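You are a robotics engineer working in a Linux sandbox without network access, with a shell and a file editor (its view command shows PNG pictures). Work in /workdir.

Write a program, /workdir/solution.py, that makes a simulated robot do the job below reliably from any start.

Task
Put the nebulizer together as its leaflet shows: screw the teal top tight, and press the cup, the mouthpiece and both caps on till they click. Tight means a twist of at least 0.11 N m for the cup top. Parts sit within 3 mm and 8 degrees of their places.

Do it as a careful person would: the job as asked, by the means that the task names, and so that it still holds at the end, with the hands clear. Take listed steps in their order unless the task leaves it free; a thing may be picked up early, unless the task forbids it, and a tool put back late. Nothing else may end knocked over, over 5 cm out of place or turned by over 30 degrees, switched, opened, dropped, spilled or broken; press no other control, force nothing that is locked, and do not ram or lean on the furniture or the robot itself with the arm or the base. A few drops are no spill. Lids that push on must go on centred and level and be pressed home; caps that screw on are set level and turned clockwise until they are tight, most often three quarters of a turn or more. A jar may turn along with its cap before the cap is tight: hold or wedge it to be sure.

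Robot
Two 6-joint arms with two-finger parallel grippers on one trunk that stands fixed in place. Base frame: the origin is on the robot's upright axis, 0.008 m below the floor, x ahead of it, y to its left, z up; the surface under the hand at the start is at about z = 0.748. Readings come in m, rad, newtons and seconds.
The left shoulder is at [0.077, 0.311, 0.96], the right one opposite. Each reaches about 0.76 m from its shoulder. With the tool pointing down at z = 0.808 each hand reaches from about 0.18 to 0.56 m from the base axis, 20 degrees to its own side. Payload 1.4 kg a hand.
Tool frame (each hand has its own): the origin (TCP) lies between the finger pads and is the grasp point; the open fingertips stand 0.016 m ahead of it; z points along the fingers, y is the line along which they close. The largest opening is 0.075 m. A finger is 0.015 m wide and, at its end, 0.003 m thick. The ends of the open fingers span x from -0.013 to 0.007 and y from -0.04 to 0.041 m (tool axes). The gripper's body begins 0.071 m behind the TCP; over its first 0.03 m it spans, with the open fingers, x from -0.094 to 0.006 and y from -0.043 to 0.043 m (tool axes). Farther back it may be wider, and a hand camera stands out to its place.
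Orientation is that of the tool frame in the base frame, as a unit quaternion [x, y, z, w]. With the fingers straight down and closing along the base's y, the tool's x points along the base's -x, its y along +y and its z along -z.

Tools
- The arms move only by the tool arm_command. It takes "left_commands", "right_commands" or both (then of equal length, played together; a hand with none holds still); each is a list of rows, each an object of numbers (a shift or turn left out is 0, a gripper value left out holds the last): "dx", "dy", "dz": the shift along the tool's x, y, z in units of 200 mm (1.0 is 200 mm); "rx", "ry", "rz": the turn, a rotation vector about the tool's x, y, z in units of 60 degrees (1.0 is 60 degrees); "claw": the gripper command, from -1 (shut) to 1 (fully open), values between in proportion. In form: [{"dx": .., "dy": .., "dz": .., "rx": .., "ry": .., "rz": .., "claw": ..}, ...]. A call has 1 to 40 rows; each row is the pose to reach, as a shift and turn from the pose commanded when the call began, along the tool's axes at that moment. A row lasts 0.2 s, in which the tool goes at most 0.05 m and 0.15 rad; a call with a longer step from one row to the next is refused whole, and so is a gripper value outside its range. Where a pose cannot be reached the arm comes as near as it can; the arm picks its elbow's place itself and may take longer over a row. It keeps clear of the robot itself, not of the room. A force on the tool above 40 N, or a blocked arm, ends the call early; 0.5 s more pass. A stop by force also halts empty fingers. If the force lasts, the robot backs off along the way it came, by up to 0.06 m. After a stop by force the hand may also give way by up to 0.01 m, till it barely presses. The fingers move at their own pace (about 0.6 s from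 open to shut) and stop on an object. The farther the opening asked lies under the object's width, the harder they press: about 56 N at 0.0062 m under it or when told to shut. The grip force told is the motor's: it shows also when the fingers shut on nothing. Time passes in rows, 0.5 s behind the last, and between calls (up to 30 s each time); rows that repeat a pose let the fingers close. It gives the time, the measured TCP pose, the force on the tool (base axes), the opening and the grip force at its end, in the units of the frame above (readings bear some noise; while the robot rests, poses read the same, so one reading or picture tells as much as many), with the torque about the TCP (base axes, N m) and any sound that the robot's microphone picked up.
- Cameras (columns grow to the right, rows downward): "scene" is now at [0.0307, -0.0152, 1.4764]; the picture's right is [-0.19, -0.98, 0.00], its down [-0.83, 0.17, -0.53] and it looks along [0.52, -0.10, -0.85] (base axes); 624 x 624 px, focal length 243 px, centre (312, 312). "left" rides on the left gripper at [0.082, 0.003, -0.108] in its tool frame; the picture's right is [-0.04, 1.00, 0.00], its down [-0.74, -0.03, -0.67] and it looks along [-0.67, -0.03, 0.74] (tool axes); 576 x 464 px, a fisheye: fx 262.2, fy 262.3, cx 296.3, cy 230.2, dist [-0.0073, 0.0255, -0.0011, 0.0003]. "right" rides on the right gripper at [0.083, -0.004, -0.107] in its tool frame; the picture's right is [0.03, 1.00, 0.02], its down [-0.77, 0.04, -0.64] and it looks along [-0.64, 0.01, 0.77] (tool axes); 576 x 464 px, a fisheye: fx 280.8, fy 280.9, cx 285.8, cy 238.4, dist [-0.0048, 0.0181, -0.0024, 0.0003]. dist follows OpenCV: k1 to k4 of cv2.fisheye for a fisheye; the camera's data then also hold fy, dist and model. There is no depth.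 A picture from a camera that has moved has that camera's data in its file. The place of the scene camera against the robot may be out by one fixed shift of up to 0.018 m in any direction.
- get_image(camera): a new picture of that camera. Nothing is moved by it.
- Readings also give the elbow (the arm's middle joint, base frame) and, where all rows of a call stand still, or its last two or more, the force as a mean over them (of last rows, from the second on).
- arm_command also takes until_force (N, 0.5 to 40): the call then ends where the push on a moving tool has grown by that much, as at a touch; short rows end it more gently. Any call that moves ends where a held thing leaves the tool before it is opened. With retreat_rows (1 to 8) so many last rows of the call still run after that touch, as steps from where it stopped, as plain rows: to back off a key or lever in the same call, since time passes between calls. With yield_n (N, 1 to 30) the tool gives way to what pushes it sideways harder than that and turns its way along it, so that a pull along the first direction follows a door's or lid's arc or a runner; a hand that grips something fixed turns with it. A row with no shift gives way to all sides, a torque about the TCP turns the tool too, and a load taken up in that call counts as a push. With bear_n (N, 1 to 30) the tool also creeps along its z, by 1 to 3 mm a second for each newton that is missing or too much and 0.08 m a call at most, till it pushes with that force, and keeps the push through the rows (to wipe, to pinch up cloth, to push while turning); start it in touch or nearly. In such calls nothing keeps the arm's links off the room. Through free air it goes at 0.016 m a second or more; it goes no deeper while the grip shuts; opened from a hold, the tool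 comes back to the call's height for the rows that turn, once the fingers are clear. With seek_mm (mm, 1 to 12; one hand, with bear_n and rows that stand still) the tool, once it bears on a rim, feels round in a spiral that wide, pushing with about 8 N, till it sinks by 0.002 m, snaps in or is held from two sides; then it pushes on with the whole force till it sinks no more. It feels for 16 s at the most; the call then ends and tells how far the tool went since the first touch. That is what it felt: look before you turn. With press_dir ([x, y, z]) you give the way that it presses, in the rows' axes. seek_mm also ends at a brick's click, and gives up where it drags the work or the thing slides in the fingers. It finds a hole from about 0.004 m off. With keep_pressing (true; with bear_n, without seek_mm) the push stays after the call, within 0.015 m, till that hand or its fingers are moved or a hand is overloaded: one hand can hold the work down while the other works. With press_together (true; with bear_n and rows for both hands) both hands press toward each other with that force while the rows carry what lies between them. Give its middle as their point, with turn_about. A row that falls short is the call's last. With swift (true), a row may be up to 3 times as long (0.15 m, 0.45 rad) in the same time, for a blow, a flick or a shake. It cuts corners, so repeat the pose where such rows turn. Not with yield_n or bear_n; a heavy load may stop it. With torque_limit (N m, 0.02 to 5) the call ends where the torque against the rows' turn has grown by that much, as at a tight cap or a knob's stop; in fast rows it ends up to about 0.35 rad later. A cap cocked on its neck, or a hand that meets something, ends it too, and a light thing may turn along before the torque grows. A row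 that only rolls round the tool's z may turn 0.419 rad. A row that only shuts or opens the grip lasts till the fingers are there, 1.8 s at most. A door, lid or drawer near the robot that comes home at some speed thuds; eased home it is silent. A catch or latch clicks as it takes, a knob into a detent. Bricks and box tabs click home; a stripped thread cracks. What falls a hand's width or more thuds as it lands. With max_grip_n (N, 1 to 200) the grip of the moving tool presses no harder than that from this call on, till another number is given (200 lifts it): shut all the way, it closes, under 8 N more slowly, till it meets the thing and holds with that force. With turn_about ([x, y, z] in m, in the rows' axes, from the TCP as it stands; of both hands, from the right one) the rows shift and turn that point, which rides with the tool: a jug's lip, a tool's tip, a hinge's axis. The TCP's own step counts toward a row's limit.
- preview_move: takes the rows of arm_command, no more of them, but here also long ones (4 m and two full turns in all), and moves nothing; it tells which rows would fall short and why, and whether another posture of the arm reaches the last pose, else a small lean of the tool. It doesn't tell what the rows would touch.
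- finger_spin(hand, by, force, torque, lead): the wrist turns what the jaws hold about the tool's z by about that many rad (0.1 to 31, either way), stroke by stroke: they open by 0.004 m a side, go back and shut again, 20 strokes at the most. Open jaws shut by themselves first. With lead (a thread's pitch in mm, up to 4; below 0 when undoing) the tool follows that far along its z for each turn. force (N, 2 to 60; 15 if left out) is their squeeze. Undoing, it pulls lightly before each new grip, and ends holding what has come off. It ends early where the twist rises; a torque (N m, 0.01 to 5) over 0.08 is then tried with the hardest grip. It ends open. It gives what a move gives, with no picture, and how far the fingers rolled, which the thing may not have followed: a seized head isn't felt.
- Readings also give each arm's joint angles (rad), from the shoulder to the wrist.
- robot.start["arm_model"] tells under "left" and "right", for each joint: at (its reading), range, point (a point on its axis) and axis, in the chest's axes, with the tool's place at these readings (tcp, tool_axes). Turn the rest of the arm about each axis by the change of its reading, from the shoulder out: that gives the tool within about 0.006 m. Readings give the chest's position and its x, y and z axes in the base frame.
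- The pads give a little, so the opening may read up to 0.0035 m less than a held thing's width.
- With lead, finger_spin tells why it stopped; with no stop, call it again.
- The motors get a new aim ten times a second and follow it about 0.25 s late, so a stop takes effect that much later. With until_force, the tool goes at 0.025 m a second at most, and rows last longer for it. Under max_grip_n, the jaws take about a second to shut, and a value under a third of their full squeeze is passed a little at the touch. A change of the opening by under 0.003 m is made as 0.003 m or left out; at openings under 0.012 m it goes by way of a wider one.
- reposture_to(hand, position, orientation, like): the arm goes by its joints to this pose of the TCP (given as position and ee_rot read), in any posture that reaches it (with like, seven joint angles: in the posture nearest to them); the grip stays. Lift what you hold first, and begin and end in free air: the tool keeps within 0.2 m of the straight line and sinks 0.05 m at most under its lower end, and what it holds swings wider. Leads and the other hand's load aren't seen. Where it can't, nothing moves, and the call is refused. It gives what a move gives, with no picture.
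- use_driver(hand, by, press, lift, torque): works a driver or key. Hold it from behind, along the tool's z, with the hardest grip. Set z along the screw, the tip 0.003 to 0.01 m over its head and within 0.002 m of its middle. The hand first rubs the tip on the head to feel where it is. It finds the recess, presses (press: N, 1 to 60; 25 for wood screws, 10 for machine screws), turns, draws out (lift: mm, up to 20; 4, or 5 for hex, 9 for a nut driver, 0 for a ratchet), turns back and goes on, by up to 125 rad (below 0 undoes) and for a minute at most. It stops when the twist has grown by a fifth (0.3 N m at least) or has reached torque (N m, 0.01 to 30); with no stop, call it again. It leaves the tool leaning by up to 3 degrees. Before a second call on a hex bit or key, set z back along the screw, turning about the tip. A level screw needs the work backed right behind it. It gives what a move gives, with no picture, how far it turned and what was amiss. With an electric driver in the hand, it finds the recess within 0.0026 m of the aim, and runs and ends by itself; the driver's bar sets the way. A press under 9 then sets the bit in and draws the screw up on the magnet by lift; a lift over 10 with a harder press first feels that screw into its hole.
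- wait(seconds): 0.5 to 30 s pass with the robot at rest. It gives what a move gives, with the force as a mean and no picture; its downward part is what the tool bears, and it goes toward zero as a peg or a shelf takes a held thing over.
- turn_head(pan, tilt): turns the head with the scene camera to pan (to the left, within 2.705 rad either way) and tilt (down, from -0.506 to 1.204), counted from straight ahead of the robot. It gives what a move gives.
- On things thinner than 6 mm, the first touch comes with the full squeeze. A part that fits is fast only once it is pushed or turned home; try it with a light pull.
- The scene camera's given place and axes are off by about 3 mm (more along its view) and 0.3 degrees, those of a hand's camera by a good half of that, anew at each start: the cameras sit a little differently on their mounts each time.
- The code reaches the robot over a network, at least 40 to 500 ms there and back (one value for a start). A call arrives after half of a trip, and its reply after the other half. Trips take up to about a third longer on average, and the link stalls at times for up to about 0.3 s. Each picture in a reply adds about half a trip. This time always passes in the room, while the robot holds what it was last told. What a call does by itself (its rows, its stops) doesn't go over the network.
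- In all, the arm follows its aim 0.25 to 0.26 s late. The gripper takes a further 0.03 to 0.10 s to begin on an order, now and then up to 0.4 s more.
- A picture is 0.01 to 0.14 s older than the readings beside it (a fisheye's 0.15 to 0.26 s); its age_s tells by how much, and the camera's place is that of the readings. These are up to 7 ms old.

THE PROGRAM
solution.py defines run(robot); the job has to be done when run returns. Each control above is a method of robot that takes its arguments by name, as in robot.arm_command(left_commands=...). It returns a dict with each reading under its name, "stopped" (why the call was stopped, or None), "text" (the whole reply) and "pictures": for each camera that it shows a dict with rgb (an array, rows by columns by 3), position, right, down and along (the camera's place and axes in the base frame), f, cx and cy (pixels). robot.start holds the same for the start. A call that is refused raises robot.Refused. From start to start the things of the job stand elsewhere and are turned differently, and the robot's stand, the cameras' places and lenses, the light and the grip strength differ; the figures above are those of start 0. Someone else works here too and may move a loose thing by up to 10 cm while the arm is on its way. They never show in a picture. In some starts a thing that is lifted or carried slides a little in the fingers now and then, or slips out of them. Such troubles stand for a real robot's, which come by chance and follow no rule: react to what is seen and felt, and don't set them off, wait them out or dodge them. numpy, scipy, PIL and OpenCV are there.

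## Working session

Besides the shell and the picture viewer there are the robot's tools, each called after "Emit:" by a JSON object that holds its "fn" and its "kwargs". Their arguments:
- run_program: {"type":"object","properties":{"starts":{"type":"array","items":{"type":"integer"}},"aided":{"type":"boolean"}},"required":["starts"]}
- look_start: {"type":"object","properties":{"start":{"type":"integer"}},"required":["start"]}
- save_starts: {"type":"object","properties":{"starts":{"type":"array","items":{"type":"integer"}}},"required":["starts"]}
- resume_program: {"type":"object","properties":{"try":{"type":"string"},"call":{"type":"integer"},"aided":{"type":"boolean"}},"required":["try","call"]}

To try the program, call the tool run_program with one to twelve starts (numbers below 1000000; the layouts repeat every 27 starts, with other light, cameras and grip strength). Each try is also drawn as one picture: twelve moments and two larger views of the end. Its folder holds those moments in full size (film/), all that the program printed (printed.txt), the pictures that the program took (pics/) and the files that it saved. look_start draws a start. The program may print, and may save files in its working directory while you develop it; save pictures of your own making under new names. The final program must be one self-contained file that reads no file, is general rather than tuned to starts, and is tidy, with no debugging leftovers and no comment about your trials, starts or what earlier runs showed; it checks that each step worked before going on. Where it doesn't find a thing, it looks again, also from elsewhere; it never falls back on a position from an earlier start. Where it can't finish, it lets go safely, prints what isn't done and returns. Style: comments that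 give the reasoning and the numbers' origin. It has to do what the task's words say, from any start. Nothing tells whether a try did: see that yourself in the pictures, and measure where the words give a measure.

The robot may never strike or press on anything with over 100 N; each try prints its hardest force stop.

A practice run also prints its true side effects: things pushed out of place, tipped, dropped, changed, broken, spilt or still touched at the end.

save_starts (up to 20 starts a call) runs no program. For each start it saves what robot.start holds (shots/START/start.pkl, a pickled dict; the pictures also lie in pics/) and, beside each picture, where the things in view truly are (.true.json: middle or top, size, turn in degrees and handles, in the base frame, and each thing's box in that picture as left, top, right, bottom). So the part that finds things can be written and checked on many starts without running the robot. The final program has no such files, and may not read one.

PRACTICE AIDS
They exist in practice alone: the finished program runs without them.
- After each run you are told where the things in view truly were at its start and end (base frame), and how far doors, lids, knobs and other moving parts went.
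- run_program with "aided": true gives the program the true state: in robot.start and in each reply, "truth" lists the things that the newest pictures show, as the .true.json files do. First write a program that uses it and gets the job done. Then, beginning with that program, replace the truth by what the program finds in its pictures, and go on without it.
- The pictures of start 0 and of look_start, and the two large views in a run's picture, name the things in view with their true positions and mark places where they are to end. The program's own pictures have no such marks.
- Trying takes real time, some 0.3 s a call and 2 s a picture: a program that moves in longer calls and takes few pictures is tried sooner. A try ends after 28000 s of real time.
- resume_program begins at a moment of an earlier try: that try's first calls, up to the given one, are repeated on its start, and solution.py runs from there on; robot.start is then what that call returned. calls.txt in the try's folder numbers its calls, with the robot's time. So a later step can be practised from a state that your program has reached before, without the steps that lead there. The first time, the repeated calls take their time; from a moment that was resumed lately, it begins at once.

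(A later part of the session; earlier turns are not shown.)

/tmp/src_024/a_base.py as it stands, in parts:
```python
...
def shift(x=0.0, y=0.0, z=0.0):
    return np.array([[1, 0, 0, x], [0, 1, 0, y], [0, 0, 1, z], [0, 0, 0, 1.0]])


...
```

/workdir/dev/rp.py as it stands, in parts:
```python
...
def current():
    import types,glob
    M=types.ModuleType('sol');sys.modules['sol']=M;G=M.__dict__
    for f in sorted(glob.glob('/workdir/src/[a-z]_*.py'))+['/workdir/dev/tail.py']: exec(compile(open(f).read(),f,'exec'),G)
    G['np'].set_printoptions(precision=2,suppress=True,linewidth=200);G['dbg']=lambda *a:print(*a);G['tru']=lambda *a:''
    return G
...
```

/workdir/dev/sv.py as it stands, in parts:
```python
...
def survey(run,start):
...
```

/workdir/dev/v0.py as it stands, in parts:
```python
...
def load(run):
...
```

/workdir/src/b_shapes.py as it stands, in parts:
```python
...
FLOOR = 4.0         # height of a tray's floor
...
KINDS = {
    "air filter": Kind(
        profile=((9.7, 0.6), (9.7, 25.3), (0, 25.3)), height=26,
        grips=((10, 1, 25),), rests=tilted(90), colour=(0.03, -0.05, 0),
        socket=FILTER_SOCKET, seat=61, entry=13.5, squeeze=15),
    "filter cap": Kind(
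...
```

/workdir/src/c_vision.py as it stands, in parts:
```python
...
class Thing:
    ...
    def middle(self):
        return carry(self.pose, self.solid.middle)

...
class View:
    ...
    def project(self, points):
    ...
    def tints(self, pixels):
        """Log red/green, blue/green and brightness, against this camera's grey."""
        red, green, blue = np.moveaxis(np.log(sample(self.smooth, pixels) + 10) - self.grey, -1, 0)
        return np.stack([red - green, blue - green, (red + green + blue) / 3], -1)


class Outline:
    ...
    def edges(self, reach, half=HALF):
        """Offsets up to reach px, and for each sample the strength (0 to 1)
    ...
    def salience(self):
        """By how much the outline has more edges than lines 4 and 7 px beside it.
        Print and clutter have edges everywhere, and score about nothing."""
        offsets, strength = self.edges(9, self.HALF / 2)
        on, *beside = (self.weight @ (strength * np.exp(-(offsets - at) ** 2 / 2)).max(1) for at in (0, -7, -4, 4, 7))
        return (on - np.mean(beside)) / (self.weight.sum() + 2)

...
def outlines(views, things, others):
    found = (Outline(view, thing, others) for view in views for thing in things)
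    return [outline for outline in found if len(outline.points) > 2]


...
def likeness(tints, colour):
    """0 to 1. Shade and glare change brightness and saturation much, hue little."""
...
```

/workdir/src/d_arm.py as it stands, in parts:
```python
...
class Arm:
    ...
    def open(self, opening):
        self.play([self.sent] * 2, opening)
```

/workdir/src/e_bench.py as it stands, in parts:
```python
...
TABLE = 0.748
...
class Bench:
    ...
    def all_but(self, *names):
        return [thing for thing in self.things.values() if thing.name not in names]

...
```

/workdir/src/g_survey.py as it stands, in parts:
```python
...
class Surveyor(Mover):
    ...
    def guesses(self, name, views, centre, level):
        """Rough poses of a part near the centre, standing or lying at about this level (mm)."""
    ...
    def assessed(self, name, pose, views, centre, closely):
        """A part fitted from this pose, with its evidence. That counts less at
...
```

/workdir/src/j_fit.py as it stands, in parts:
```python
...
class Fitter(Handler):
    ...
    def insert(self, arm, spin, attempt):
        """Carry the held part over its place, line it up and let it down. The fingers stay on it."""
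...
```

Emit:
{"fn": "run_program", "kwargs": {"starts": [252,253,254,255,256,257,258,259,260]}}

```text
start 252: the program ran to its end; ended at 865 s after 592 calls; force stops 0; side effects: none; picture: runs/034_start252/film.png
truly, at the start (base frame, m): nebulizer compressor middle [0.537, 0.055, 0.774], turned -76.0 degrees; air filter middle [0.415, 0.243, 0.751], turned 68.0 degrees; saline vial middle [0.496, 0.254, 0.763], turned 157.0 degrees; mist baffle middle [0.484, 0.197, 0.761], turned 166.0 degrees; filter cap middle [0.415, 0.292, 0.754], turned 81.0 degrees; medicine cup middle [0.49, -0.21, 0.758], turned -80.0 degrees; cup top middle [0.54, -0.332, 0.755], turned 69.0 degrees; mouthpiece middle [0.567, -0.196, 0.762], turned -174.0 degrees; valve cap middle [0.543, -0.127, 0.746], turned -87.0 degrees; nebulizer filter tray middle [0.475, 0.252, 0.743], turned -83.0 degrees; nebulizer cup tray middle [0.527, -0.18, 0.744], turned -84.0 degrees
truly, at the end (base frame, m): nebulizer compressor middle [0.537, 0.055, 0.774], turned -76.0 degrees; saline vial middle [0.497, 0.102, 0.819], turned 126.0 degrees; mist baffle middle [0.556, 0.01, 0.843], turned 179.0 degrees; filter cap middle [0.549, 0.115, 0.81], turned 67.0 degrees; medicine cup middle [0.556, 0.01, 0.826], turned -164.0 degrees; cup top middle [0.556, 0.01, 0.865], turned 169.0 degrees; mouthpiece middle [0.536, 0.007, 0.896], turned -79.0 degrees; valve cap middle [0.557, 0.011, 0.921], turned -58.0 degrees; nebulizer filter tray middle [0.472, 0.252, 0.743], turned -83.0 degrees; nebulizer cup tray middle [0.526, -0.18, 0.744], turned -84.0 degrees
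The nebulizer is assembled.

start 253: the program ran to its end; ended at 857 s after 559 calls; force stops 0; side effects: none; picture: runs/034_start253/film.png
truly, at the start (base frame, m): nebulizer compressor middle [0.53, -0.043, 0.777], turned -97.0 degrees; air filter middle [0.462, 0.19, 0.754], turned -155.0 degrees; saline vial middle [0.529, 0.277, 0.762], turned -4.0 degrees; mist baffle middle [0.508, 0.153, 0.764], turned 120.0 degrees; filter cap middle [0.506, 0.231, 0.757], turned 72.0 degrees; medicine cup middle [0.476, -0.229, 0.769], turned -23.0 degrees; cup top middle [0.446, -0.321, 0.762], turned -166.0 degrees; mouthpiece middle [0.533, -0.302, 0.765], turned 169.0 degrees; valve cap middle [0.556, -0.228, 0.749], turned -92.0 degrees; nebulizer cup tray middle [0.501, -0.276, 0.747], turned -101.0 degrees; nebulizer filter tray middle [0.497, 0.184, 0.746], turned -91.0 degrees
truly, at the end (base frame, m): nebulizer compressor middle [0.53, -0.043, 0.777], turned -97.0 degrees; saline vial middle [0.51, 0.014, 0.821], turned -41.0 degrees; mist baffle middle [0.531, -0.09, 0.844], turned 95.0 degrees; filter cap middle [0.562, 0.008, 0.812], turned 62.0 degrees; medicine cup middle [0.532, -0.09, 0.828], turned -20.0 degrees; cup top middle [0.532, -0.09, 0.866], turned -156.0 degrees; mouthpiece middle [0.512, -0.088, 0.896], turned -97.0 degrees; valve cap middle [0.532, -0.09, 0.92], turned -100.0 degrees; nebulizer cup tray middle [0.494, -0.276, 0.747], turned -101.0 degrees; nebulizer filter tray middle [0.497, 0.184, 0.746], turned -91.0 degrees
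The nebulizer is assembled.

start 254: the program ran to its end; ended at 801 s after 570 calls; force stops 0; side effects: none; picture: runs/034_start254/film.png
truly, at the start (base frame, m): nebulizer compressor middle [0.56, -0.032, 0.786], turned -84.0 degrees; air filter middle [0.508, 0.15, 0.762], turned -89.0 degrees; saline vial middle [0.56, 0.217, 0.774], turned -171.0 degrees; mist baffle middle [0.595, 0.128, 0.772], turned -36.0 degrees; filter cap middle [0.512, 0.224, 0.765], turned -63.0 degrees; medicine cup middle [0.472, -0.22, 0.778], turned -87.0 degrees; cup top middle [0.498, -0.392, 0.766], turned 89.0 degrees; mouthpiece middle [0.551, -0.282, 0.774], turned -177.0 degrees; valve cap middle [0.522, -0.207, 0.756], turned -176.0 degrees; nebulizer filter tray middle [0.545, 0.195, 0.753], turned -89.0 degrees; nebulizer cup tray middle [0.51, -0.263, 0.755], turned -87.0 degrees
truly, at the end (base frame, m): nebulizer compressor middle [0.56, -0.032, 0.786], turned -84.0 degrees; saline vial middle [0.525, 0.023, 0.834], turned 179.0 degrees; mist baffle middle [0.573, -0.081, 0.86], turned -60.0 degrees; filter cap middle [0.581, 0.03, 0.825], turned -72.0 degrees; medicine cup middle [0.574, -0.081, 0.842], turned -68.0 degrees; cup top middle [0.574, -0.081, 0.883], turned 16.0 degrees; mouthpiece middle [0.552, -0.084, 0.916], turned -83.0 degrees; valve cap middle [0.574, -0.081, 0.942], turned 165.0 degrees; nebulizer cup tray middle [0.505, -0.262, 0.755], turned -87.0 degrees; nebulizer filter tray middle [0.545, 0.195, 0.753], turned -89.0 degrees
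The nebulizer is assembled.

start 255: the program ran to its end; ended at 1134 s after 745 calls; force stops 0; side effects: none; picture: runs/034_start255/film.png
truly, at the start (base frame, m): nebulizer compressor middle [0.534, -0.083, 0.776], turned -99.0 degrees; air filter middle [0.496, 0.102, 0.751], turned -97.0 degrees; saline vial middle [0.589, 0.159, 0.764], turned -150.0 degrees; mist baffle middle [0.568, 0.124, 0.762], turned 110.0 degrees; filter cap middle [0.521, 0.177, 0.754], turned 20.0 degrees; medicine cup middle [0.477, -0.319, 0.758], turned 6.0 degrees; cup top middle [0.424, -0.339, 0.759], turned 165.0 degrees; mouthpiece middle [0.532, -0.357, 0.752], turned -78.0 degrees; valve cap middle [0.545, -0.282, 0.745], turned -133.0 degrees; nebulizer cup tray middle [0.486, -0.31, 0.744], turned -116.0 degrees
truly, at the end (base frame, m): nebulizer compressor middle [0.534, -0.083, 0.776], turned -99.0 degrees; saline vial middle [0.513, -0.019, 0.825], turned -161.0 degrees; mist baffle middle [0.534, -0.136, 0.851], turned 106.0 degrees; filter cap middle [0.571, -0.027, 0.816], turned 26.0 degrees; medicine cup middle [0.534, -0.135, 0.833], turned -11.0 degrees; cup top middle [0.534, -0.135, 0.875], turned -137.0 degrees; mouthpiece middle [0.512, -0.132, 0.908], turned -99.0 degrees; valve cap middle [0.535, -0.135, 0.935], turned -113.0 degrees; nebulizer cup tray middle [0.484, -0.309, 0.744], turned -116.0 degrees; nebulizer filter tray middle [0.54, 0.142, 0.742], turned -97.0 degrees
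air filter: the left hand is held up by something
filter cap: the filter cap is no longer where it was
The nebulizer is assembled.

start 256: the program ran to its end; ended at 889 s after 578 calls; force stops 0; side effects: none; picture: runs/034_start256/film.png
truly, at the start (base frame, m): nebulizer compressor middle [0.509, 0.035, 0.787], turned -91.0 degrees; air filter middle [0.487, 0.255, 0.763], turned -88.0 degrees; saline vial middle [0.566, 0.304, 0.776], turned -166.0 degrees; mist baffle middle [0.55, 0.266, 0.773], turned -169.0 degrees; filter cap middle [0.51, 0.316, 0.766], turned 115.0 degrees; medicine cup middle [0.462, -0.161, 0.779], turned -65.0 degrees; cup top middle [0.466, -0.315, 0.767], turned 4.0 degrees; mouthpiece middle [0.543, -0.21, 0.775], turned 171.0 degrees; valve cap middle [0.571, -0.125, 0.758], turned -77.0 degrees; nebulizer cup tray middle [0.509, -0.183, 0.757], turned -99.0 degrees; nebulizer filter tray middle [0.522, 0.278, 0.755], turned -79.0 degrees
truly, at the end (base frame, m): nebulizer compressor middle [0.509, 0.035, 0.787], turned -91.0 degrees; saline vial middle [0.482, 0.093, 0.834], turned 178.0 degrees; mist baffle middle [0.517, -0.014, 0.858], turned 161.0 degrees; filter cap middle [0.537, 0.092, 0.825], turned 100.0 degrees; medicine cup middle [0.517, -0.014, 0.841], turned -54.0 degrees; cup top middle [0.517, -0.014, 0.881], turned -74.0 degrees; mouthpiece middle [0.495, -0.014, 0.913], turned -89.0 degrees; valve cap middle [0.517, -0.014, 0.938], turned -94.0 degrees; nebulizer filter tray middle [0.522, 0.278, 0.755], turned -79.0 degrees; nebulizer cup tray middle [0.506, -0.184, 0.757], turned -100.0 degrees
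The nebulizer is assembled.

start 257: the program ran to its end; ended at 846 s after 599 calls; force stops 0; side effects: none; picture: runs/034_start257/film.png
truly, at the start (base frame, m): nebulizer compressor middle [0.518, -0.001, 0.79], turned -87.0 degrees; air filter middle [0.474, 0.184, 0.765], turned 90.0 degrees; saline vial middle [0.513, 0.286, 0.778], turned 83.0 degrees; mist baffle middle [0.517, 0.185, 0.776], turned 30.0 degrees; filter cap middle [0.47, 0.283, 0.768], turned 4.0 degrees; medicine cup middle [0.447, -0.223, 0.782], turned -70.0 degrees; cup top middle [0.509, -0.385, 0.77], turned 167.0 degrees; mouthpiece middle [0.538, -0.257, 0.777], turned -160.0 degrees; valve cap middle [0.522, -0.188, 0.76], turned -155.0 degrees; nebulizer cup tray middle [0.494, -0.252, 0.759], turned -70.0 degrees; nebulizer filter tray middle [0.49, 0.216, 0.757], turned -89.0 degrees
truly, at the end (base frame, m): nebulizer compressor middle [0.518, 0.0, 0.79], turned -87.0 degrees; saline vial middle [0.487, 0.056, 0.836], turned 59.0 degrees; mist baffle middle [0.527, -0.049, 0.861], turned 17.0 degrees; filter cap middle [0.542, 0.058, 0.827], turned -24.0 degrees; medicine cup middle [0.528, -0.049, 0.843], turned -49.0 degrees; cup top middle [0.528, -0.049, 0.883], turned -149.0 degrees; mouthpiece middle [0.506, -0.051, 0.915], turned -87.0 degrees; valve cap middle [0.528, -0.049, 0.941], turned -139.0 degrees; nebulizer cup tray middle [0.489, -0.253, 0.759], turned -69.0 degrees; nebulizer filter tray middle [0.49, 0.216, 0.757], turned -89.0 degrees
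The nebulizer is assembled.

start 258: the program ran to its end; ended at 1088 s after 620 calls; force stops 0; side effects: none; picture: runs/034_start258/film.png
truly, at the start (base frame, m): nebulizer compressor middle [0.548, 0.054, 0.785], turned -68.0 degrees; air filter middle [0.451, 0.233, 0.761], turned 168.0 degrees; saline vial middle [0.508, 0.346, 0.774], turned -2.0 degrees; mist baffle middle [0.499, 0.25, 0.772], turned -55.0 degrees; filter cap middle [0.534, 0.286, 0.764], turned 103.0 degrees; medicine cup middle [0.503, -0.143, 0.778], turned -139.0 degrees; cup top middle [0.531, -0.331, 0.765], turned -40.0 degrees; mouthpiece middle [0.581, -0.201, 0.773], turned -176.0 degrees; valve cap middle [0.558, -0.138, 0.756], turned 130.0 degrees; nebulizer filter tray middle [0.478, 0.289, 0.753], turned -100.0 degrees; nebulizer cup tray middle [0.541, -0.184, 0.755], turned -86.0 degrees
truly, at the end (base frame, m): nebulizer compressor middle [0.548, 0.054, 0.785], turned -68.0 degrees; saline vial middle [0.5, 0.097, 0.832], turned -28.0 degrees; mist baffle middle [0.573, 0.011, 0.857], turned -79.0 degrees; filter cap middle [0.551, 0.117, 0.823], turned 51.0 degrees; medicine cup middle [0.574, 0.011, 0.839], turned -139.0 degrees; cup top middle [0.574, 0.011, 0.88], turned 78.0 degrees; mouthpiece middle [0.554, 0.002, 0.911], turned -66.0 degrees; valve cap middle [0.574, 0.011, 0.937], turned 152.0 degrees; nebulizer filter tray middle [0.478, 0.289, 0.753], turned -100.0 degrees; nebulizer cup tray middle [0.536, -0.184, 0.755], turned -86.0 degrees
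mouthpiece: the mouthpiece is no longer where it was
The nebulizer is assembled.

start 259: the program ran to its end; ended at 1007 s after 595 calls; force stops 0; side effects: none; picture: runs/034_start259/film.png
truly, at the start (base frame, m): nebulizer compressor middle [0.519, 0.067, 0.79], turned -85.0 degrees; air filter middle [0.448, 0.258, 0.764], turned -87.0 degrees; saline vial middle [0.503, 0.348, 0.777], turned 20.0 degrees; mist baffle middle [0.488, 0.281, 0.775], turned 157.0 degrees; filter cap middle [0.426, 0.367, 0.767], turned -158.0 degrees; medicine cup middle [0.459, -0.104, 0.781], turned -48.0 degrees; cup top middle [0.454, -0.171, 0.773], turned -180.0 degrees; mouthpiece middle [0.536, -0.172, 0.777], turned 180.0 degrees; valve cap middle [0.533, -0.083, 0.759], turned 103.0 degrees; nebulizer filter tray middle [0.485, 0.306, 0.755], turned -87.0 degrees; nebulizer cup tray middle [0.495, -0.15, 0.757], turned -90.0 degrees
truly, at the end (base frame, m): nebulizer compressor middle [0.518, 0.067, 0.79], turned -86.0 degrees; saline vial middle [0.484, 0.124, 0.839], turned -8.0 degrees; mist baffle middle [0.531, 0.016, 0.865], turned 118.0 degrees; filter cap middle [0.542, 0.129, 0.829], turned 164.0 degrees; medicine cup middle [0.531, 0.016, 0.846], turned -44.0 degrees; cup top middle [0.531, 0.016, 0.889], turned 154.0 degrees; mouthpiece middle [0.508, 0.015, 0.922], turned -89.0 degrees; valve cap middle [0.531, 0.016, 0.95], turned 46.0 degrees; nebulizer filter tray middle [0.485, 0.306, 0.755], turned -87.0 degrees; nebulizer cup tray middle [0.489, -0.153, 0.757], turned -91.0 degrees
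The nebulizer is assembled.

start 260: the program ran to its end; ended at 997 s after 583 calls; force stops 0; side effects: none; picture: runs/034_start260/film.png
truly, at the start (base frame, m): nebulizer compressor middle [0.508, -0.014, 0.786], turned -99.0 degrees; air filter middle [0.501, 0.184, 0.761], turned -88.0 degrees; saline vial middle [0.509, 0.329, 0.77], turned 86.0 degrees; mist baffle middle [0.579, 0.231, 0.772], turned 150.0 degrees; filter cap middle [0.499, 0.291, 0.764], turned 65.0 degrees; medicine cup middle [0.422, -0.149, 0.777], turned -51.0 degrees; cup top middle [0.44, -0.345, 0.765], turned -24.0 degrees; mouthpiece middle [0.5, -0.25, 0.774], turned 169.0 degrees; valve cap middle [0.509, -0.179, 0.756], turned 155.0 degrees; nebulizer cup tray middle [0.464, -0.222, 0.754], turned -101.0 degrees; nebulizer filter tray middle [0.538, 0.231, 0.752], turned -88.0 degrees
truly, at the end (base frame, m): nebulizer compressor middle [0.508, -0.014, 0.786], turned -99.0 degrees; saline vial middle [0.488, 0.05, 0.835], turned 60.0 degrees; mist baffle middle [0.508, -0.066, 0.861], turned 111.0 degrees; filter cap middle [0.545, 0.041, 0.825], turned -23.0 degrees; medicine cup middle [0.509, -0.066, 0.843], turned -41.0 degrees; cup top middle [0.509, -0.066, 0.885], turned -140.0 degrees; mouthpiece middle [0.486, -0.063, 0.918], turned -98.0 degrees; valve cap middle [0.509, -0.066, 0.945], turned 149.0 degrees; nebulizer cup tray middle [0.462, -0.222, 0.754], turned -101.0 degrees; nebulizer filter tray middle [0.538, 0.231, 0.752], turned -88.0 degrees
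The nebulizer is assembled.
```

Emit:
{"fn": "run_program", "kwargs": {"starts": [261,262,263,264,265,266,267,268,269]}}

```text
start 261: the program ran to its end; ended at 1083 s after 680 calls; force stops 0; side effects: none; picture: runs/035_start261/film.png
truly, at the start (base frame, m): nebulizer compressor middle [0.525, -0.048, 0.783], turned -81.0 degrees; air filter middle [0.473, 0.193, 0.761], turned -12.0 degrees; saline vial middle [0.459, 0.309, 0.768], turned 127.0 degrees; mist baffle middle [0.524, 0.164, 0.77], turned -154.0 degrees; filter cap middle [0.443, 0.263, 0.764], turned 69.0 degrees; medicine cup middle [0.471, -0.216, 0.776], turned -86.0 degrees; cup top middle [0.468, -0.373, 0.764], turned -98.0 degrees; mouthpiece middle [0.541, -0.268, 0.772], turned -176.0 degrees; valve cap middle [0.546, -0.205, 0.756], turned -96.0 degrees; nebulizer filter tray middle [0.489, 0.215, 0.753], turned -88.0 degrees; nebulizer cup tray middle [0.505, -0.252, 0.755], turned -86.0 degrees
truly, at the end (base frame, m): nebulizer compressor middle [0.525, -0.048, 0.783], turned -81.0 degrees; saline vial middle [0.492, -0.001, 0.825], turned 104.0 degrees; mist baffle middle [0.54, -0.09, 0.847], turned -180.0 degrees; filter cap middle [0.541, 0.007, 0.816], turned 56.0 degrees; medicine cup middle [0.54, -0.091, 0.831], turned -80.0 degrees; cup top middle [0.54, -0.091, 0.867], turned -93.0 degrees; mouthpiece middle [0.521, -0.094, 0.896], turned -80.0 degrees; valve cap middle [0.54, -0.091, 0.919], turned -75.0 degrees; nebulizer cup tray middle [0.5, -0.254, 0.755], turned -85.0 degrees; nebulizer filter tray middle [0.489, 0.215, 0.753], turned -88.0 degrees
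cup top: the right hand was stopped: stopped in row 1 (right hand): the held thing left the tool; the commanded pose is now the measured one
valve cap: the valve cap has not gone into its place
The nebulizer is assembled.

start 262: the program ran to its end; ended at 819 s after 595 calls; force stops 0; side effects: none; picture: runs/035_start262/film.png
truly, at the start (base frame, m): nebulizer compressor middle [0.533, 0.002, 0.772], turned -110.0 degrees; air filter middle [0.471, 0.214, 0.748], turned 148.0 degrees; saline vial middle [0.52, 0.228, 0.76], turned 150.0 degrees; mist baffle middle [0.557, 0.203, 0.758], turned -80.0 degrees; filter cap middle [0.477, 0.308, 0.751], turned -92.0 degrees; medicine cup middle [0.452, -0.189, 0.765], turned -41.0 degrees; cup top middle [0.45, -0.256, 0.756], turned 153.0 degrees; mouthpiece middle [0.503, -0.272, 0.76], turned 163.0 degrees; valve cap middle [0.539, -0.208, 0.743], turned 161.0 degrees; nebulizer cup tray middle [0.473, -0.241, 0.742], turned -107.0 degrees; nebulizer filter tray middle [0.505, 0.244, 0.74], turned -86.0 degrees
truly, at the end (base frame, m): nebulizer compressor middle [0.533, 0.002, 0.772], turned -110.0 degrees; saline vial middle [0.527, 0.066, 0.819], turned 145.0 degrees; mist baffle middle [0.523, -0.047, 0.843], turned -119.0 degrees; filter cap middle [0.578, 0.046, 0.81], turned -113.0 degrees; medicine cup middle [0.524, -0.047, 0.826], turned -13.0 degrees; cup top middle [0.524, -0.047, 0.866], turned -75.0 degrees; mouthpiece middle [0.504, -0.039, 0.898], turned -111.0 degrees; valve cap middle [0.524, -0.047, 0.923], turned 170.0 degrees; nebulizer cup tray middle [0.468, -0.241, 0.742], turned -106.0 degrees; nebulizer filter tray middle [0.504, 0.244, 0.74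], turned -87.0 degrees
The nebulizer is assembled.

start 263: the program ran to its end; ended at 954 s after 606 calls; force stops 0; side effects: none; picture: runs/035_start263/film.png
truly, at the start (base frame, m): nebulizer compressor middle [0.54, 0.02, 0.769], turned -107.0 degrees; air filter middle [0.551, 0.237, 0.747], turned 70.0 degrees; saline vial middle [0.615, 0.342, 0.758], turned -150.0 degrees; mist baffle middle [0.606, 0.259, 0.756], turned -132.0 degrees; filter cap middle [0.561, 0.305, 0.75], turned -126.0 degrees; medicine cup middle [0.451, -0.122, 0.762], turned -104.0 degrees; cup top middle [0.425, -0.294, 0.751], turned 63.0 degrees; mouthpiece middle [0.502, -0.195, 0.758], turned 166.0 degrees; valve cap middle [0.514, -0.115, 0.742], turned 64.0 degrees; nebulizer cup tray middle [0.472, -0.168, 0.741], turned -104.0 degrees
truly, at the end (base frame, m): nebulizer compressor middle [0.54, 0.02, 0.769], turned -107.0 degrees; saline vial middle [0.531, 0.077, 0.811], turned 148.0 degrees; mist baffle middle [0.534, -0.024, 0.834], turned -164.0 degrees; filter cap middle [0.579, 0.063, 0.803], turned -158.0 degrees; medicine cup middle [0.534, -0.024, 0.818], turned -107.0 degrees; cup top middle [0.534, -0.024, 0.854], turned -53.0 degrees; mouthpiece middle [0.516, -0.019, 0.883], turned -105.0 degrees; valve cap middle [0.535, -0.024, 0.906], turned 5.0 degrees; nebulizer cup tray middle [0.468, -0.17, 0.741], turned -103.0 degrees; nebulizer filter tray middle [0.576, 0.285, 0.739], turned -104.0 degrees; folded blue pajama top middle [0.671, -0.495, 0.762], turned -103.0 degrees
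valve cap: the valve cap is no longer where it was
The nebulizer is assembled.

start 264: the program ran to its end; ended at 909 s after 190 calls; force stops 0; side effects: none; picture: runs/035_start264/film.png
truly, at the start (base frame, m): nebulizer compressor middle [0.545, -0.029, 0.785], turned -107.0 degrees; air filter middle [0.551, 0.18, 0.762], turned -104.0 degrees; saline vial middle [0.57, 0.269, 0.774], turned -71.0 degrees; mist baffle middle [0.587, 0.224, 0.772], turned 98.0 degrees; filter cap middle [0.532, 0.214, 0.765], turned -59.0 degrees; medicine cup middle [0.451, -0.211, 0.769], turned 131.0 degrees; cup top middle [0.471, -0.362, 0.766], turned 159.0 degrees; mouthpiece middle [0.498, -0.251, 0.773], turned 161.0 degrees; valve cap middle [0.529, -0.175, 0.758], turned 45.0 degrees; nebulizer cup tray middle [0.47, -0.221, 0.756], turned -109.0 degrees
truly, at the end (base frame, m): nebulizer compressor middle [0.545, -0.029, 0.785], turned -107.0 degrees; air filter middle [0.551, 0.18, 0.762], turned -104.0 degrees; saline vial middle [0.57, 0.269, 0.774], turned -71.0 degrees; mist baffle middle [0.587, 0.224, 0.772], turned 98.0 degrees; filter cap middle [0.532, 0.214, 0.765], turned -59.0 degrees; medicine cup middle [0.451, -0.211, 0.769], turned 131.0 degrees; cup top middle [0.471, -0.362, 0.766], turned 159.0 degrees; mouthpiece middle [0.498, -0.251, 0.773], turned 161.0 degrees; valve cap middle [0.529, -0.175, 0.758], turned 45.0 degrees; nebulizer cup tray middle [0.47, -0.221, 0.756], turned -109.0 degrees; nebulizer filter tray middle [0.577, 0.222, 0.755], turned -95.0 degrees
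air filter: the air filter cannot be taken as it seems to lie
air filter: the air filter cannot be taken as it seems to lie
air filter: the air filter cannot be taken as it seems to lie
air filter: the air filter cannot be taken as it seems to lie
air filter: the air filter cannot be taken as it seems to lie
air filter: the air filter cannot be taken as it seems to lie
air filter: the air filter cannot be taken as it seems to lie
air filter: the air filter cannot be taken as it seems to lie
air filter: the air filter cannot be taken as it seems to lie
Stopped: the air filter could not be fitted
Not done: air filter, filter cap, saline vial, medicine cup, mist baffle, cup top, mouthpiece, valve cap

start 265: the program ran to its end; ended at 881 s after 631 calls; force stops 0; side effects: none; picture: runs/035_start265/film.png
truly, at the start (base frame, m): nebulizer compressor middle [0.596, -0.041, 0.779], turned -74.0 degrees; air filter middle [0.5, 0.188, 0.756], turned -106.0 degrees; saline vial middle [0.549, 0.234, 0.768], turned 1.0 degrees; mist baffle middle [0.556, 0.199, 0.766], turned 85.0 degrees; filter cap middle [0.495, 0.274, 0.759], turned 53.0 degrees; medicine cup middle [0.542, -0.213, 0.772], turned -92.0 degrees; cup top middle [0.543, -0.278, 0.764], turned -158.0 degrees; mouthpiece middle [0.611, -0.279, 0.767], turned 177.0 degrees; valve cap middle [0.623, -0.21, 0.751], turned -38.0 degrees; nebulizer filter tray middle [0.521, 0.221, 0.748], turned -81.0 degrees
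truly, at the end (base frame, m): nebulizer compressor middle [0.596, -0.041, 0.779], turned -74.0 degrees; saline vial middle [0.554, 0.006, 0.825], turned 34.0 degrees; mist baffle middle [0.617, -0.085, 0.849], turned 70.0 degrees; filter cap middle [0.606, 0.02, 0.816], turned 23.0 degrees; medicine cup middle [0.618, -0.085, 0.832], turned -76.0 degrees; cup top middle [0.618, -0.085, 0.871], turned -129.0 degrees; mouthpiece middle [0.597, -0.091, 0.902], turned -75.0 degrees; valve cap middle [0.618, -0.085, 0.927], turned 10.0 degrees; nebulizer filter tray middle [0.521, 0.221, 0.748], turned -81.0 degrees; nebulizer cup tray middle [0.568, -0.257, 0.749], turned -93.0 degrees
The nebulizer is assembled.

start 266: the program ran to its end; ended at 1026 s after 608 calls; force stops 0; side effects: none; picture: runs/035_start266/film.png
truly, at the start (base frame, m): nebulizer compressor middle [0.554, -0.083, 0.787], turned -75.0 degrees; air filter middle [0.498, 0.109, 0.762], turned -79.0 degrees; saline vial middle [0.525, 0.222, 0.775], turned -155.0 degrees; mist baffle middle [0.54, 0.142, 0.773], turned -159.0 degrees; filter cap middle [0.497, 0.189, 0.766], turned -71.0 degrees; medicine cup middle [0.488, -0.27, 0.779], turned -82.0 degrees; cup top middle [0.584, -0.422, 0.767], turned -126.0 degrees; mouthpiece middle [0.572, -0.324, 0.775], turned -172.0 degrees; valve cap middle [0.575, -0.255, 0.757], turned 94.0 degrees; nebulizer cup tray middle [0.53, -0.309, 0.756], turned -82.0 degrees; nebulizer filter tray middle [0.527, 0.16, 0.754], turned -79.0 degrees
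truly, at the end (base frame, m): nebulizer compressor middle [0.554, -0.083, 0.787], turned -75.0 degrees; saline vial middle [0.511, -0.034, 0.835], turned 175.0 degrees; mist baffle middle [0.576, -0.13, 0.861], turned 171.0 degrees; filter cap middle [0.565, -0.019, 0.826], turned -102.0 degrees; medicine cup middle [0.576, -0.13, 0.843], turned -82.0 degrees; cup top middle [0.576, -0.13, 0.884], turned 157.0 degrees; mouthpiece middle [0.554, -0.135, 0.917], turned -75.0 degrees; valve cap middle [0.576, -0.13, 0.943], turned 109.0 degrees; nebulizer cup tray middle [0.523, -0.307, 0.756], turned -82.0 degrees; nebulizer filter tray middle [0.527, 0.16, 0.754], turned -79.0 degrees
The nebulizer is assembled.

start 267: the program ran to its end; ended at 1283 s after 713 calls; force stops 0; side effects: none; picture: runs/035_start267/film.png
truly, at the start (base frame, m): nebulizer compressor middle [0.555, 0.002, 0.779], turned -91.0 degrees; air filter middle [0.497, 0.191, 0.756], turned -30.0 degrees; saline vial middle [0.519, 0.238, 0.768], turned 2.0 degrees; mist baffle middle [0.529, 0.165, 0.766], turned 165.0 degrees; filter cap middle [0.495, 0.265, 0.759], turned 48.0 degrees; medicine cup middle [0.527, -0.205, 0.763], turned 50.0 degrees; cup top middle [0.507, -0.288, 0.764], turned -65.0 degrees; mouthpiece middle [0.572, -0.267, 0.768], turned -176.0 degrees; valve cap middle [0.564, -0.191, 0.751], turned 46.0 degrees; nebulizer cup tray middle [0.531, -0.251, 0.749], turned -84.0 degrees; nebulizer filter tray middle [0.528, 0.212, 0.748], turned -86.0 degrees
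truly, at the end (base frame, m): nebulizer compressor middle [0.556, 0.002, 0.779], turned -91.0 degrees; saline vial middle [0.529, 0.058, 0.825], turned -29.0 degrees; mist baffle middle [0.562, -0.046, 0.849], turned 133.0 degrees; filter cap middle [0.583, 0.057, 0.816], turned 30.0 degrees; medicine cup middle [0.563, -0.046, 0.832], turned 137.0 degrees; cup top middle [0.563, -0.046, 0.871], turned -3.0 degrees; mouthpiece middle [0.542, -0.046, 0.903], turned -91.0 degrees; valve cap middle [0.563, -0.046, 0.928], turned 124.0 degrees; nebulizer cup tray middle [0.527, -0.251, 0.749], turned -83.0 degrees; nebulizer filter tray middle [0.528, 0.212, 0.748], turned -86.0 degrees
valve cap: the valve cap is no longer where it was
The nebulizer is assembled.

start 268: the program ran to its end; ended at 911 s after 591 calls; force stops 0; side effects: none; picture: runs/035_start268/film.png
truly, at the start (base frame, m): nebulizer compressor middle [0.521, -0.087, 0.789], turned -93.0 degrees; air filter middle [0.482, 0.142, 0.766], turned 99.0 degrees; saline vial middle [0.521, 0.174, 0.778], turned -112.0 degrees; mist baffle middle [0.57, 0.103, 0.776], turned 164.0 degrees; filter cap middle [0.512, 0.25, 0.769], turned 118.0 degrees; medicine cup middle [0.43, -0.24, 0.782], turned -114.0 degrees; cup top middle [0.407, -0.33, 0.774], turned 119.0 degrees; mouthpiece middle [0.472, -0.325, 0.777], turned 156.0 degrees; valve cap middle [0.485, -0.246, 0.761], turned -125.0 degrees; nebulizer cup tray middle [0.445, -0.292, 0.759], turned -114.0 degrees; nebulizer filter tray middle [0.539, 0.175, 0.758], turned -107.0 degrees
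truly, at the end (base frame, m): nebulizer compressor middle [0.521, -0.087, 0.789], turned -93.0 degrees; saline vial middle [0.496, -0.03, 0.834], turned -129.0 degrees; mist baffle middle [0.526, -0.134, 0.858], turned 146.0 degrees; filter cap middle [0.55, -0.032, 0.826], turned 101.0 degrees; medicine cup middle [0.527, -0.135, 0.842], turned -113.0 degrees; cup top middle [0.527, -0.135, 0.88], turned 15.0 degrees; mouthpiece middle [0.506, -0.134, 0.911], turned -91.0 degrees; valve cap middle [0.527, -0.134, 0.936], turned -110.0 degrees; nebulizer cup tray middle [0.445, -0.292, 0.759], turned -113.0 degrees; nebulizer filter tray middle [0.539, 0.175, 0.758], turned -107.0 degrees
The nebulizer is assembled.

start 269: the program ran to its end; ended at 1109 s after 628 calls; force stops 0; side effects: none; picture: runs/035_start269/film.png
truly, at the start (base frame, m): nebulizer compressor middle [0.512, -0.145, 0.786], turned -96.0 degrees; air filter middle [0.48, 0.059, 0.762], turned -101.0 degrees; saline vial middle [0.506, 0.083, 0.774], turned -20.0 degrees; mist baffle middle [0.535, 0.031, 0.772], turned -19.0 degrees; filter cap middle [0.522, 0.159, 0.765], turned -67.0 degrees; medicine cup middle [0.424, -0.342, 0.769], turned 146.0 degrees; cup top middle [0.39, -0.48, 0.766], turned 176.0 degrees; mouthpiece middle [0.485, -0.373, 0.774], turned 178.0 degrees; valve cap middle [0.474, -0.291, 0.756], turned -154.0 degrees; nebulizer cup tray middle [0.447, -0.351, 0.755], turned -92.0 degrees; nebulizer leaflet middle [0.731, -0.21, 0.877], turned -98.0 degrees; nebulizer filter tray middle [0.524, 0.094, 0.753], turned -101.0 degrees
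truly, at the end (base frame, m): nebulizer compressor middle [0.512, -0.145, 0.786], turned -96.0 degrees; saline vial middle [0.491, -0.085, 0.832], turned -41.0 degrees; mist baffle middle [0.515, -0.195, 0.857], turned -28.0 degrees; filter cap middle [0.545, -0.091, 0.823], turned -90.0 degrees; medicine cup middle [0.515, -0.195, 0.839], turned 173.0 degrees; cup top middle [0.515, -0.195, 0.879], turned 126.0 degrees; mouthpiece middle [0.494, -0.193, 0.911], turned -95.0 degrees; valve cap middle [0.515, -0.195, 0.937], turned 138.0 degrees; nebulizer cup tray middle [0.446, -0.351, 0.755], turned -92.0 degrees
The nebulizer is assembled.
```

```bash
cd /workdir; cat dev/ends.py
```

```text
import sys,glob,cv2,numpy as np,re
ims=[];ls=[]
for d in sorted(glob.glob('/workdir/runs/%03d_*'%int(sys.argv[1]))):
    P=sorted(glob.glob(d+'/pics/*_right.png'),key=lambda f:int(re.findall(r'(\d+)_right',f)[0]))
    if not P: continue
    im=cv2.imread(P[-1])[::-1,::-1][40:440,110:470].copy();cv2.putText(im,d.split('start')[1],(3,16),0,.6,(0,0,255),2);ims.append(im)
    s=cv2.imread(sorted(glob.glob(d+'/pics/*_scene.png'))[-1])[195:320,200:430];s=cv2.resize(s,None,fx=2.6,fy=2.6,interpolation=cv2.INTER_CUBIC);cv2.putText(s,d.split('start')[1],(3,16),0,.6,(0,0,255),2);ls.append(s)
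for name,L,c in(('a',ims,5 if len(ims)<11 else 4),('b',ls,3)):
    L+=[L[0]*0]*(-len(L)%c);cv2.imwrite(f'/tmp/{name}.png',np.vstack([np.hstack(L[i:i+c]) for i in range(0,len(L),c)]))
```

Emit:
{"fn": "save_starts", "kwargs": {"starts": [264]}}

```text
shots/264: start.pkl, pics/000_scene.true.json, pics/000_right.true.json, pics/000_left.true.json
```

```bash
cd /workdir; python dev/sv.py 035_start264 2>&1 | grep -vE "shade|votes" | tail -24; python - <<'E'
import cv2,glob,numpy as np
F=sorted(glob.glob('/workdir/runs/035_start264/pics/*_left.png'))[6:10]
I=[cv2.imread(f)[::-1,::-1] for f in F];cv2.imwrite('/tmp/a.png',np.vstack([np.hstack(I[:2]),np.hstack(I[2:])]))
E
grep -h "== air" runs/0[23]*/printed.txt | sort -t, -k4 -n | tail -8;  grep -H "== air" runs/032*/printed.txt
```

```text
find mist baffle 0.5407542210472929 [587.59 222.72 772.75] 1.0
find filter cap 0.4667412214983573 [532.01 212.6  766.59] 1.0
find saline vial 0.3891141684058892 [570.74 267.33 770.18] 1.0
find air filter 0.1970597280124015 [576.54 229.34 756.65] 0.0
find valve cap 0.5875731430728945 [ 529.31 -177.94  758.44] 1.0
find cup top 0.42575577716456764 [ 471.36 -365.66  767.44] 1.0
find mouthpiece 0.3655966222786808 [ 499.16 -253.71  774.94] 1.0
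find medicine cup 0.32136412394213004 [ 451.33 -213.68  770.68] 0.0
find filter cap 0.2762387785665694 [ 442.25 -205.22  772.47] 0.0
find air filter 0.2216517435797499 [ 493.62 -307.    755.54] -0.0
compressor [545.3 -31.6 789.5] -107.2 0.0
left tray [578.3 219.5 753.9] 85.1 0.0
mist baffle [587.8 222.7 772.4] -0.3 0.54
filter cap [532.1 212.5 766.3] 0.5 0.47
saline vial [570.8 267.3 770.1] -0.7 0.39
air filter [ 493.6 -307.   755.6] 156.5 0.22
small stands [612.5 219.7 760.5] -94.9 0.0
right tray [ 471.  -224.1  753.6] 71.3 0.0
valve cap [ 529.2 -178.   758.6] 0.3 0.59
cup top [ 470.8 -365.3  768.1] 0.7 0.43
mouthpiece [ 499.  -253.7  775.2] 160.1 0.37
medicine cup [ 451.3 -213.7  770.8] -133.0 0.32
large stands [ 470.5 -221.6  761.9] -108.7 0.0
scale 0.9438040804492925
[39] == air filter ('right', 49, 29, 6.6)
[82] == air filter ('left', 49, 29, 6.6)
[88] == air filter ('right', 49, 29, 6.6)
[39] == air filter ('left', 35, 27, 6.7)
[133] == air filter ('left', 63, 30, 7.2)
[39] == air filter ('left', 35, 27, 7.2)
[39] == air filter ('left', 35, 27, 7.2)
[39] == air filter ('left', 35, 27, 7.2)
runs/032_start221/printed.txt:[39] == air filter ('right', 49, 29, 6.2)
runs/032_start223/printed.txt:[39] == air filter ('left', 21, 27, 5.7)
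runs/032_start229/printed.txt:[39] == air filter ('left', 21, 27, 5.9)
runs/032_start237/printed.txt:[39] == air filter ('left', 35, 27, 6.7)
runs/032_start237/printed.txt:[91] == air filter ('left', 35, 27, 6.1)
```

View /tmp/a.png

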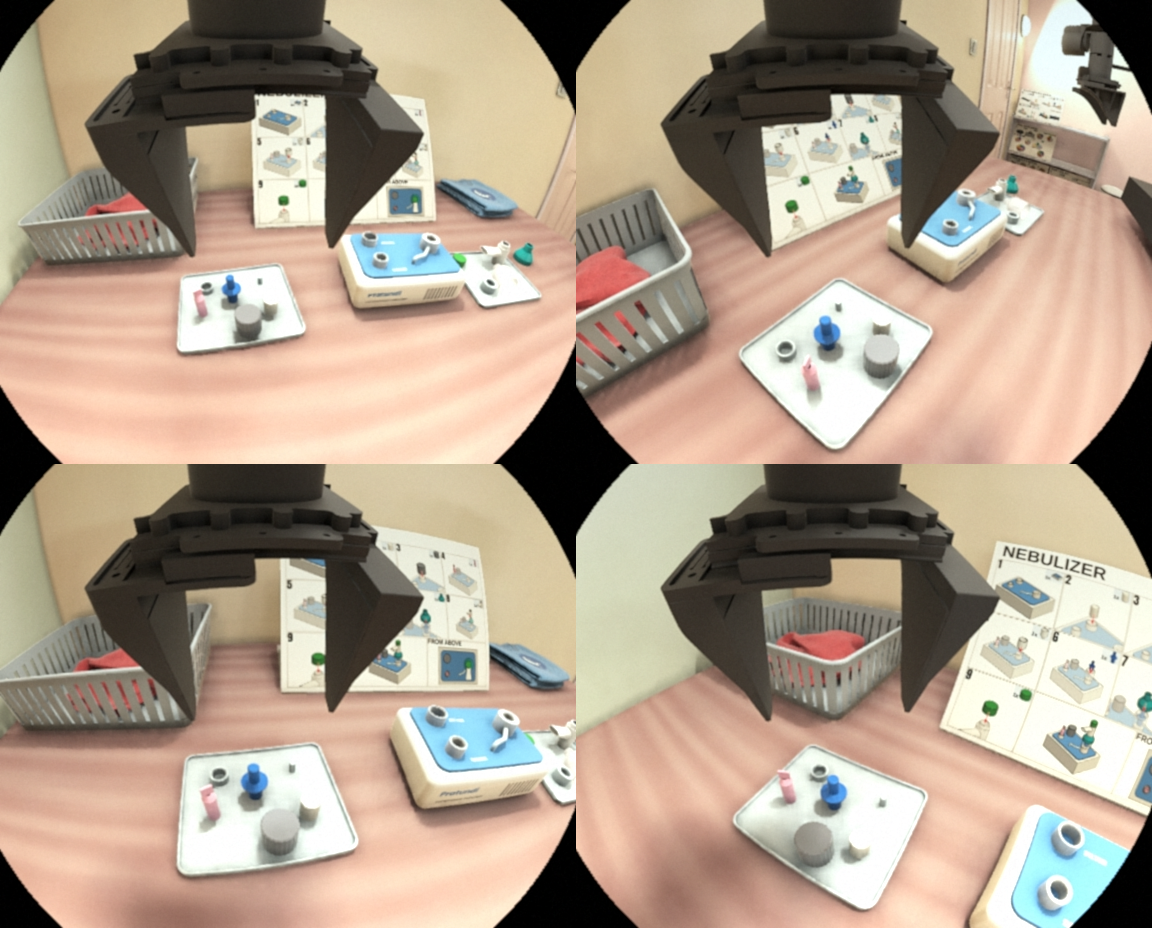

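```bash
cd /workdir; cat > /tmp/t.py <<'E'
import sys,pickle;sys.path.insert(0,'/workdir/dev')
import sv,rp
cur=rp.current
class Halt(Exception): pass
def patched():
    G=cur()
    def ts(self,names,views,centre,levels=None):
        self.robot=None
        for a in self.arms: a.robot=None
        pickle.dump((self,views,centre),open('/tmp/ts264.pkl','wb'));raise Halt
    G['Surveyor'].take_stock=ts;return G
sv.current=patched
try: sv.survey('035_start264',pickle.load(open('/workdir/shots/264/start.pkl','rb')))
except Halt: pass
E
python /tmp/t.py; cat > /tmp/t2.py <<'E'
import sys;sys.path.insert(0,'/workdir/dev')
from rp import *
G=current();G['dbg']=lambda *a:None;globals().update({k:v for k,v in G.items() if not k.startswith('__')})
B,views,centre=pickle.load(open('/tmp/ts264.pkl','rb'));n='air filter'
print([np.exp(v.grey).round() for v in views])
for pose in B.guesses(n,views,centre,FLOOR):
    p=B.assessed(n,pose,views,centre,False);print(p.middle*1e3,round(p.pose[2,2],1),round(p.evidence,2))
p=B.assessed(n,shift(.551,.1785,TABLE+.0038),views,centre,True);print('true',p.middle*1e3,p.evidence)
for l in outlines(views,[p],B.all_but()):
    t=l.view.tints((l.pixels-3*l.across)[l.rim]);c=l.view.tints(l.view.project(p.middle[None]))
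    print('%.2f sal %.2f like %.2f'%(l.share,l.salience(),likeness(t,KINDS[n].colour).mean()),t.mean(0),'centre',c,likeness(c,KINDS[n].colour).round(3))
E
python /tmp/t2.py
```

```text
[array([246., 253., 247.], dtype=float32), array([249., 258., 249.], dtype=float32), array([247., 255., 246.], dtype=float32), array([244., 252., 242.], dtype=float32)]
[743.49 336.46 759.76] 1.0 0.04
[733.16 321.19 760.  ] 1.0 -0.01
[566.01 274.35 763.2 ] 1.0 0.06
[746.2  359.67 760.05] 1.0 0.03
[604.87 255.71 762.96] 1.0 -0.03
[513.11 193.79 762.98] 1.0 0.13
[613.78 179.21 763.52] 1.0 0.05
[544.06 182.08 763.6 ] 1.0 0.14
[515.98 218.23 761.33] 0.0 0.07
[515.98 218.23 761.33] -0.0 0.07
[738.51 339.52 757.69] 0.0 0.08
[741.18 361.28 757.97] 0.0 0.01
[574.93 229.42 760.32] 0.0 0.13
[738.37 339.01 757.86] -0.0 0.08
[574.73 229.43 760.14] 0.0 0.15
[744.89 338.58 757.49] -0.0 0.0
true [550.92 178.09 764.04] 0.2109832671564046
1.00 sal 0.22 like 0.48 [ 0.04 -0.04 -0.27] centre [[ 0.05 -0.06 -0.2 ]] [0.84]
1.00 sal 0.19 like 0.54 [ 0.04 -0.01 -0.2 ] centre [[ 0.04 -0.03 -0.2 ]] [0.81]
1.00 sal 0.27 like 0.47 [ 0.04 -0.03 -0.25] centre [[0.04 0.02 0.02]] [0.74]
1.00 sal 0.24 like 0.62 [ 0.04 -0.01 -0.1 ] centre [[0.03 0.04 0.07]] [0.57]
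```

```bash
cd /tmp; cat >> /tmp/t2.py <<'E'
import types;G['LOG']=types.SimpleNamespace(log=[0],truth={})
os.system('rm -f /tmp/d0*.jpg')
G['draw'](views,[p],B.all_but(),p);G['draw'](views,[],B.all_but(),p)
I=[cv2.imread('/tmp/d%03d.jpg'%k) for k in range(1,9)];cv2.imwrite('/tmp/a.png',np.vstack([np.hstack(I[:4]),np.hstack(I[4:])]))
for l in outlines(views,[p],B.all_but()):
    offsets, strength = l.edges(9, l.HALF / 2)
    print(np.array([l.weight @ (strength * np.exp(-(offsets - at) ** 2 / 2)).max(1) for at in (-7,-4,0,4,7)])/l.weight.sum(),l.weight.sum())
print([v.tool.moved for v in views])
E
python /tmp/t2.py | tail -6
```

```text
1.00 sal 0.24 like 0.62 [ 0.04 -0.01 -0.1 ] centre [[0.03 0.04 0.07]] [0.57]
[0.08 0.14 0.37 0.17 0.12] 22.820538908990205
[0.08 0.25 0.37 0.17 0.16] 28.051136767555775
[0.12 0.11 0.42 0.11 0.17] 30.369010054956338
[0.06 0.14 0.36 0.09 0.12] 30.210164243509706
[array([-0.61, -0.42, -0.28,  0.58, -0.53, -0.66]), array([-0.64,  0.11,  0.22,  0.35, -0.31,  0.11]), array([-0.14,  0.39,  0.1 ,  0.55,  0.16, -1.03]), array([-0.43, -0.43, -0.24,  0.06,  0.28, -0.23])]
```

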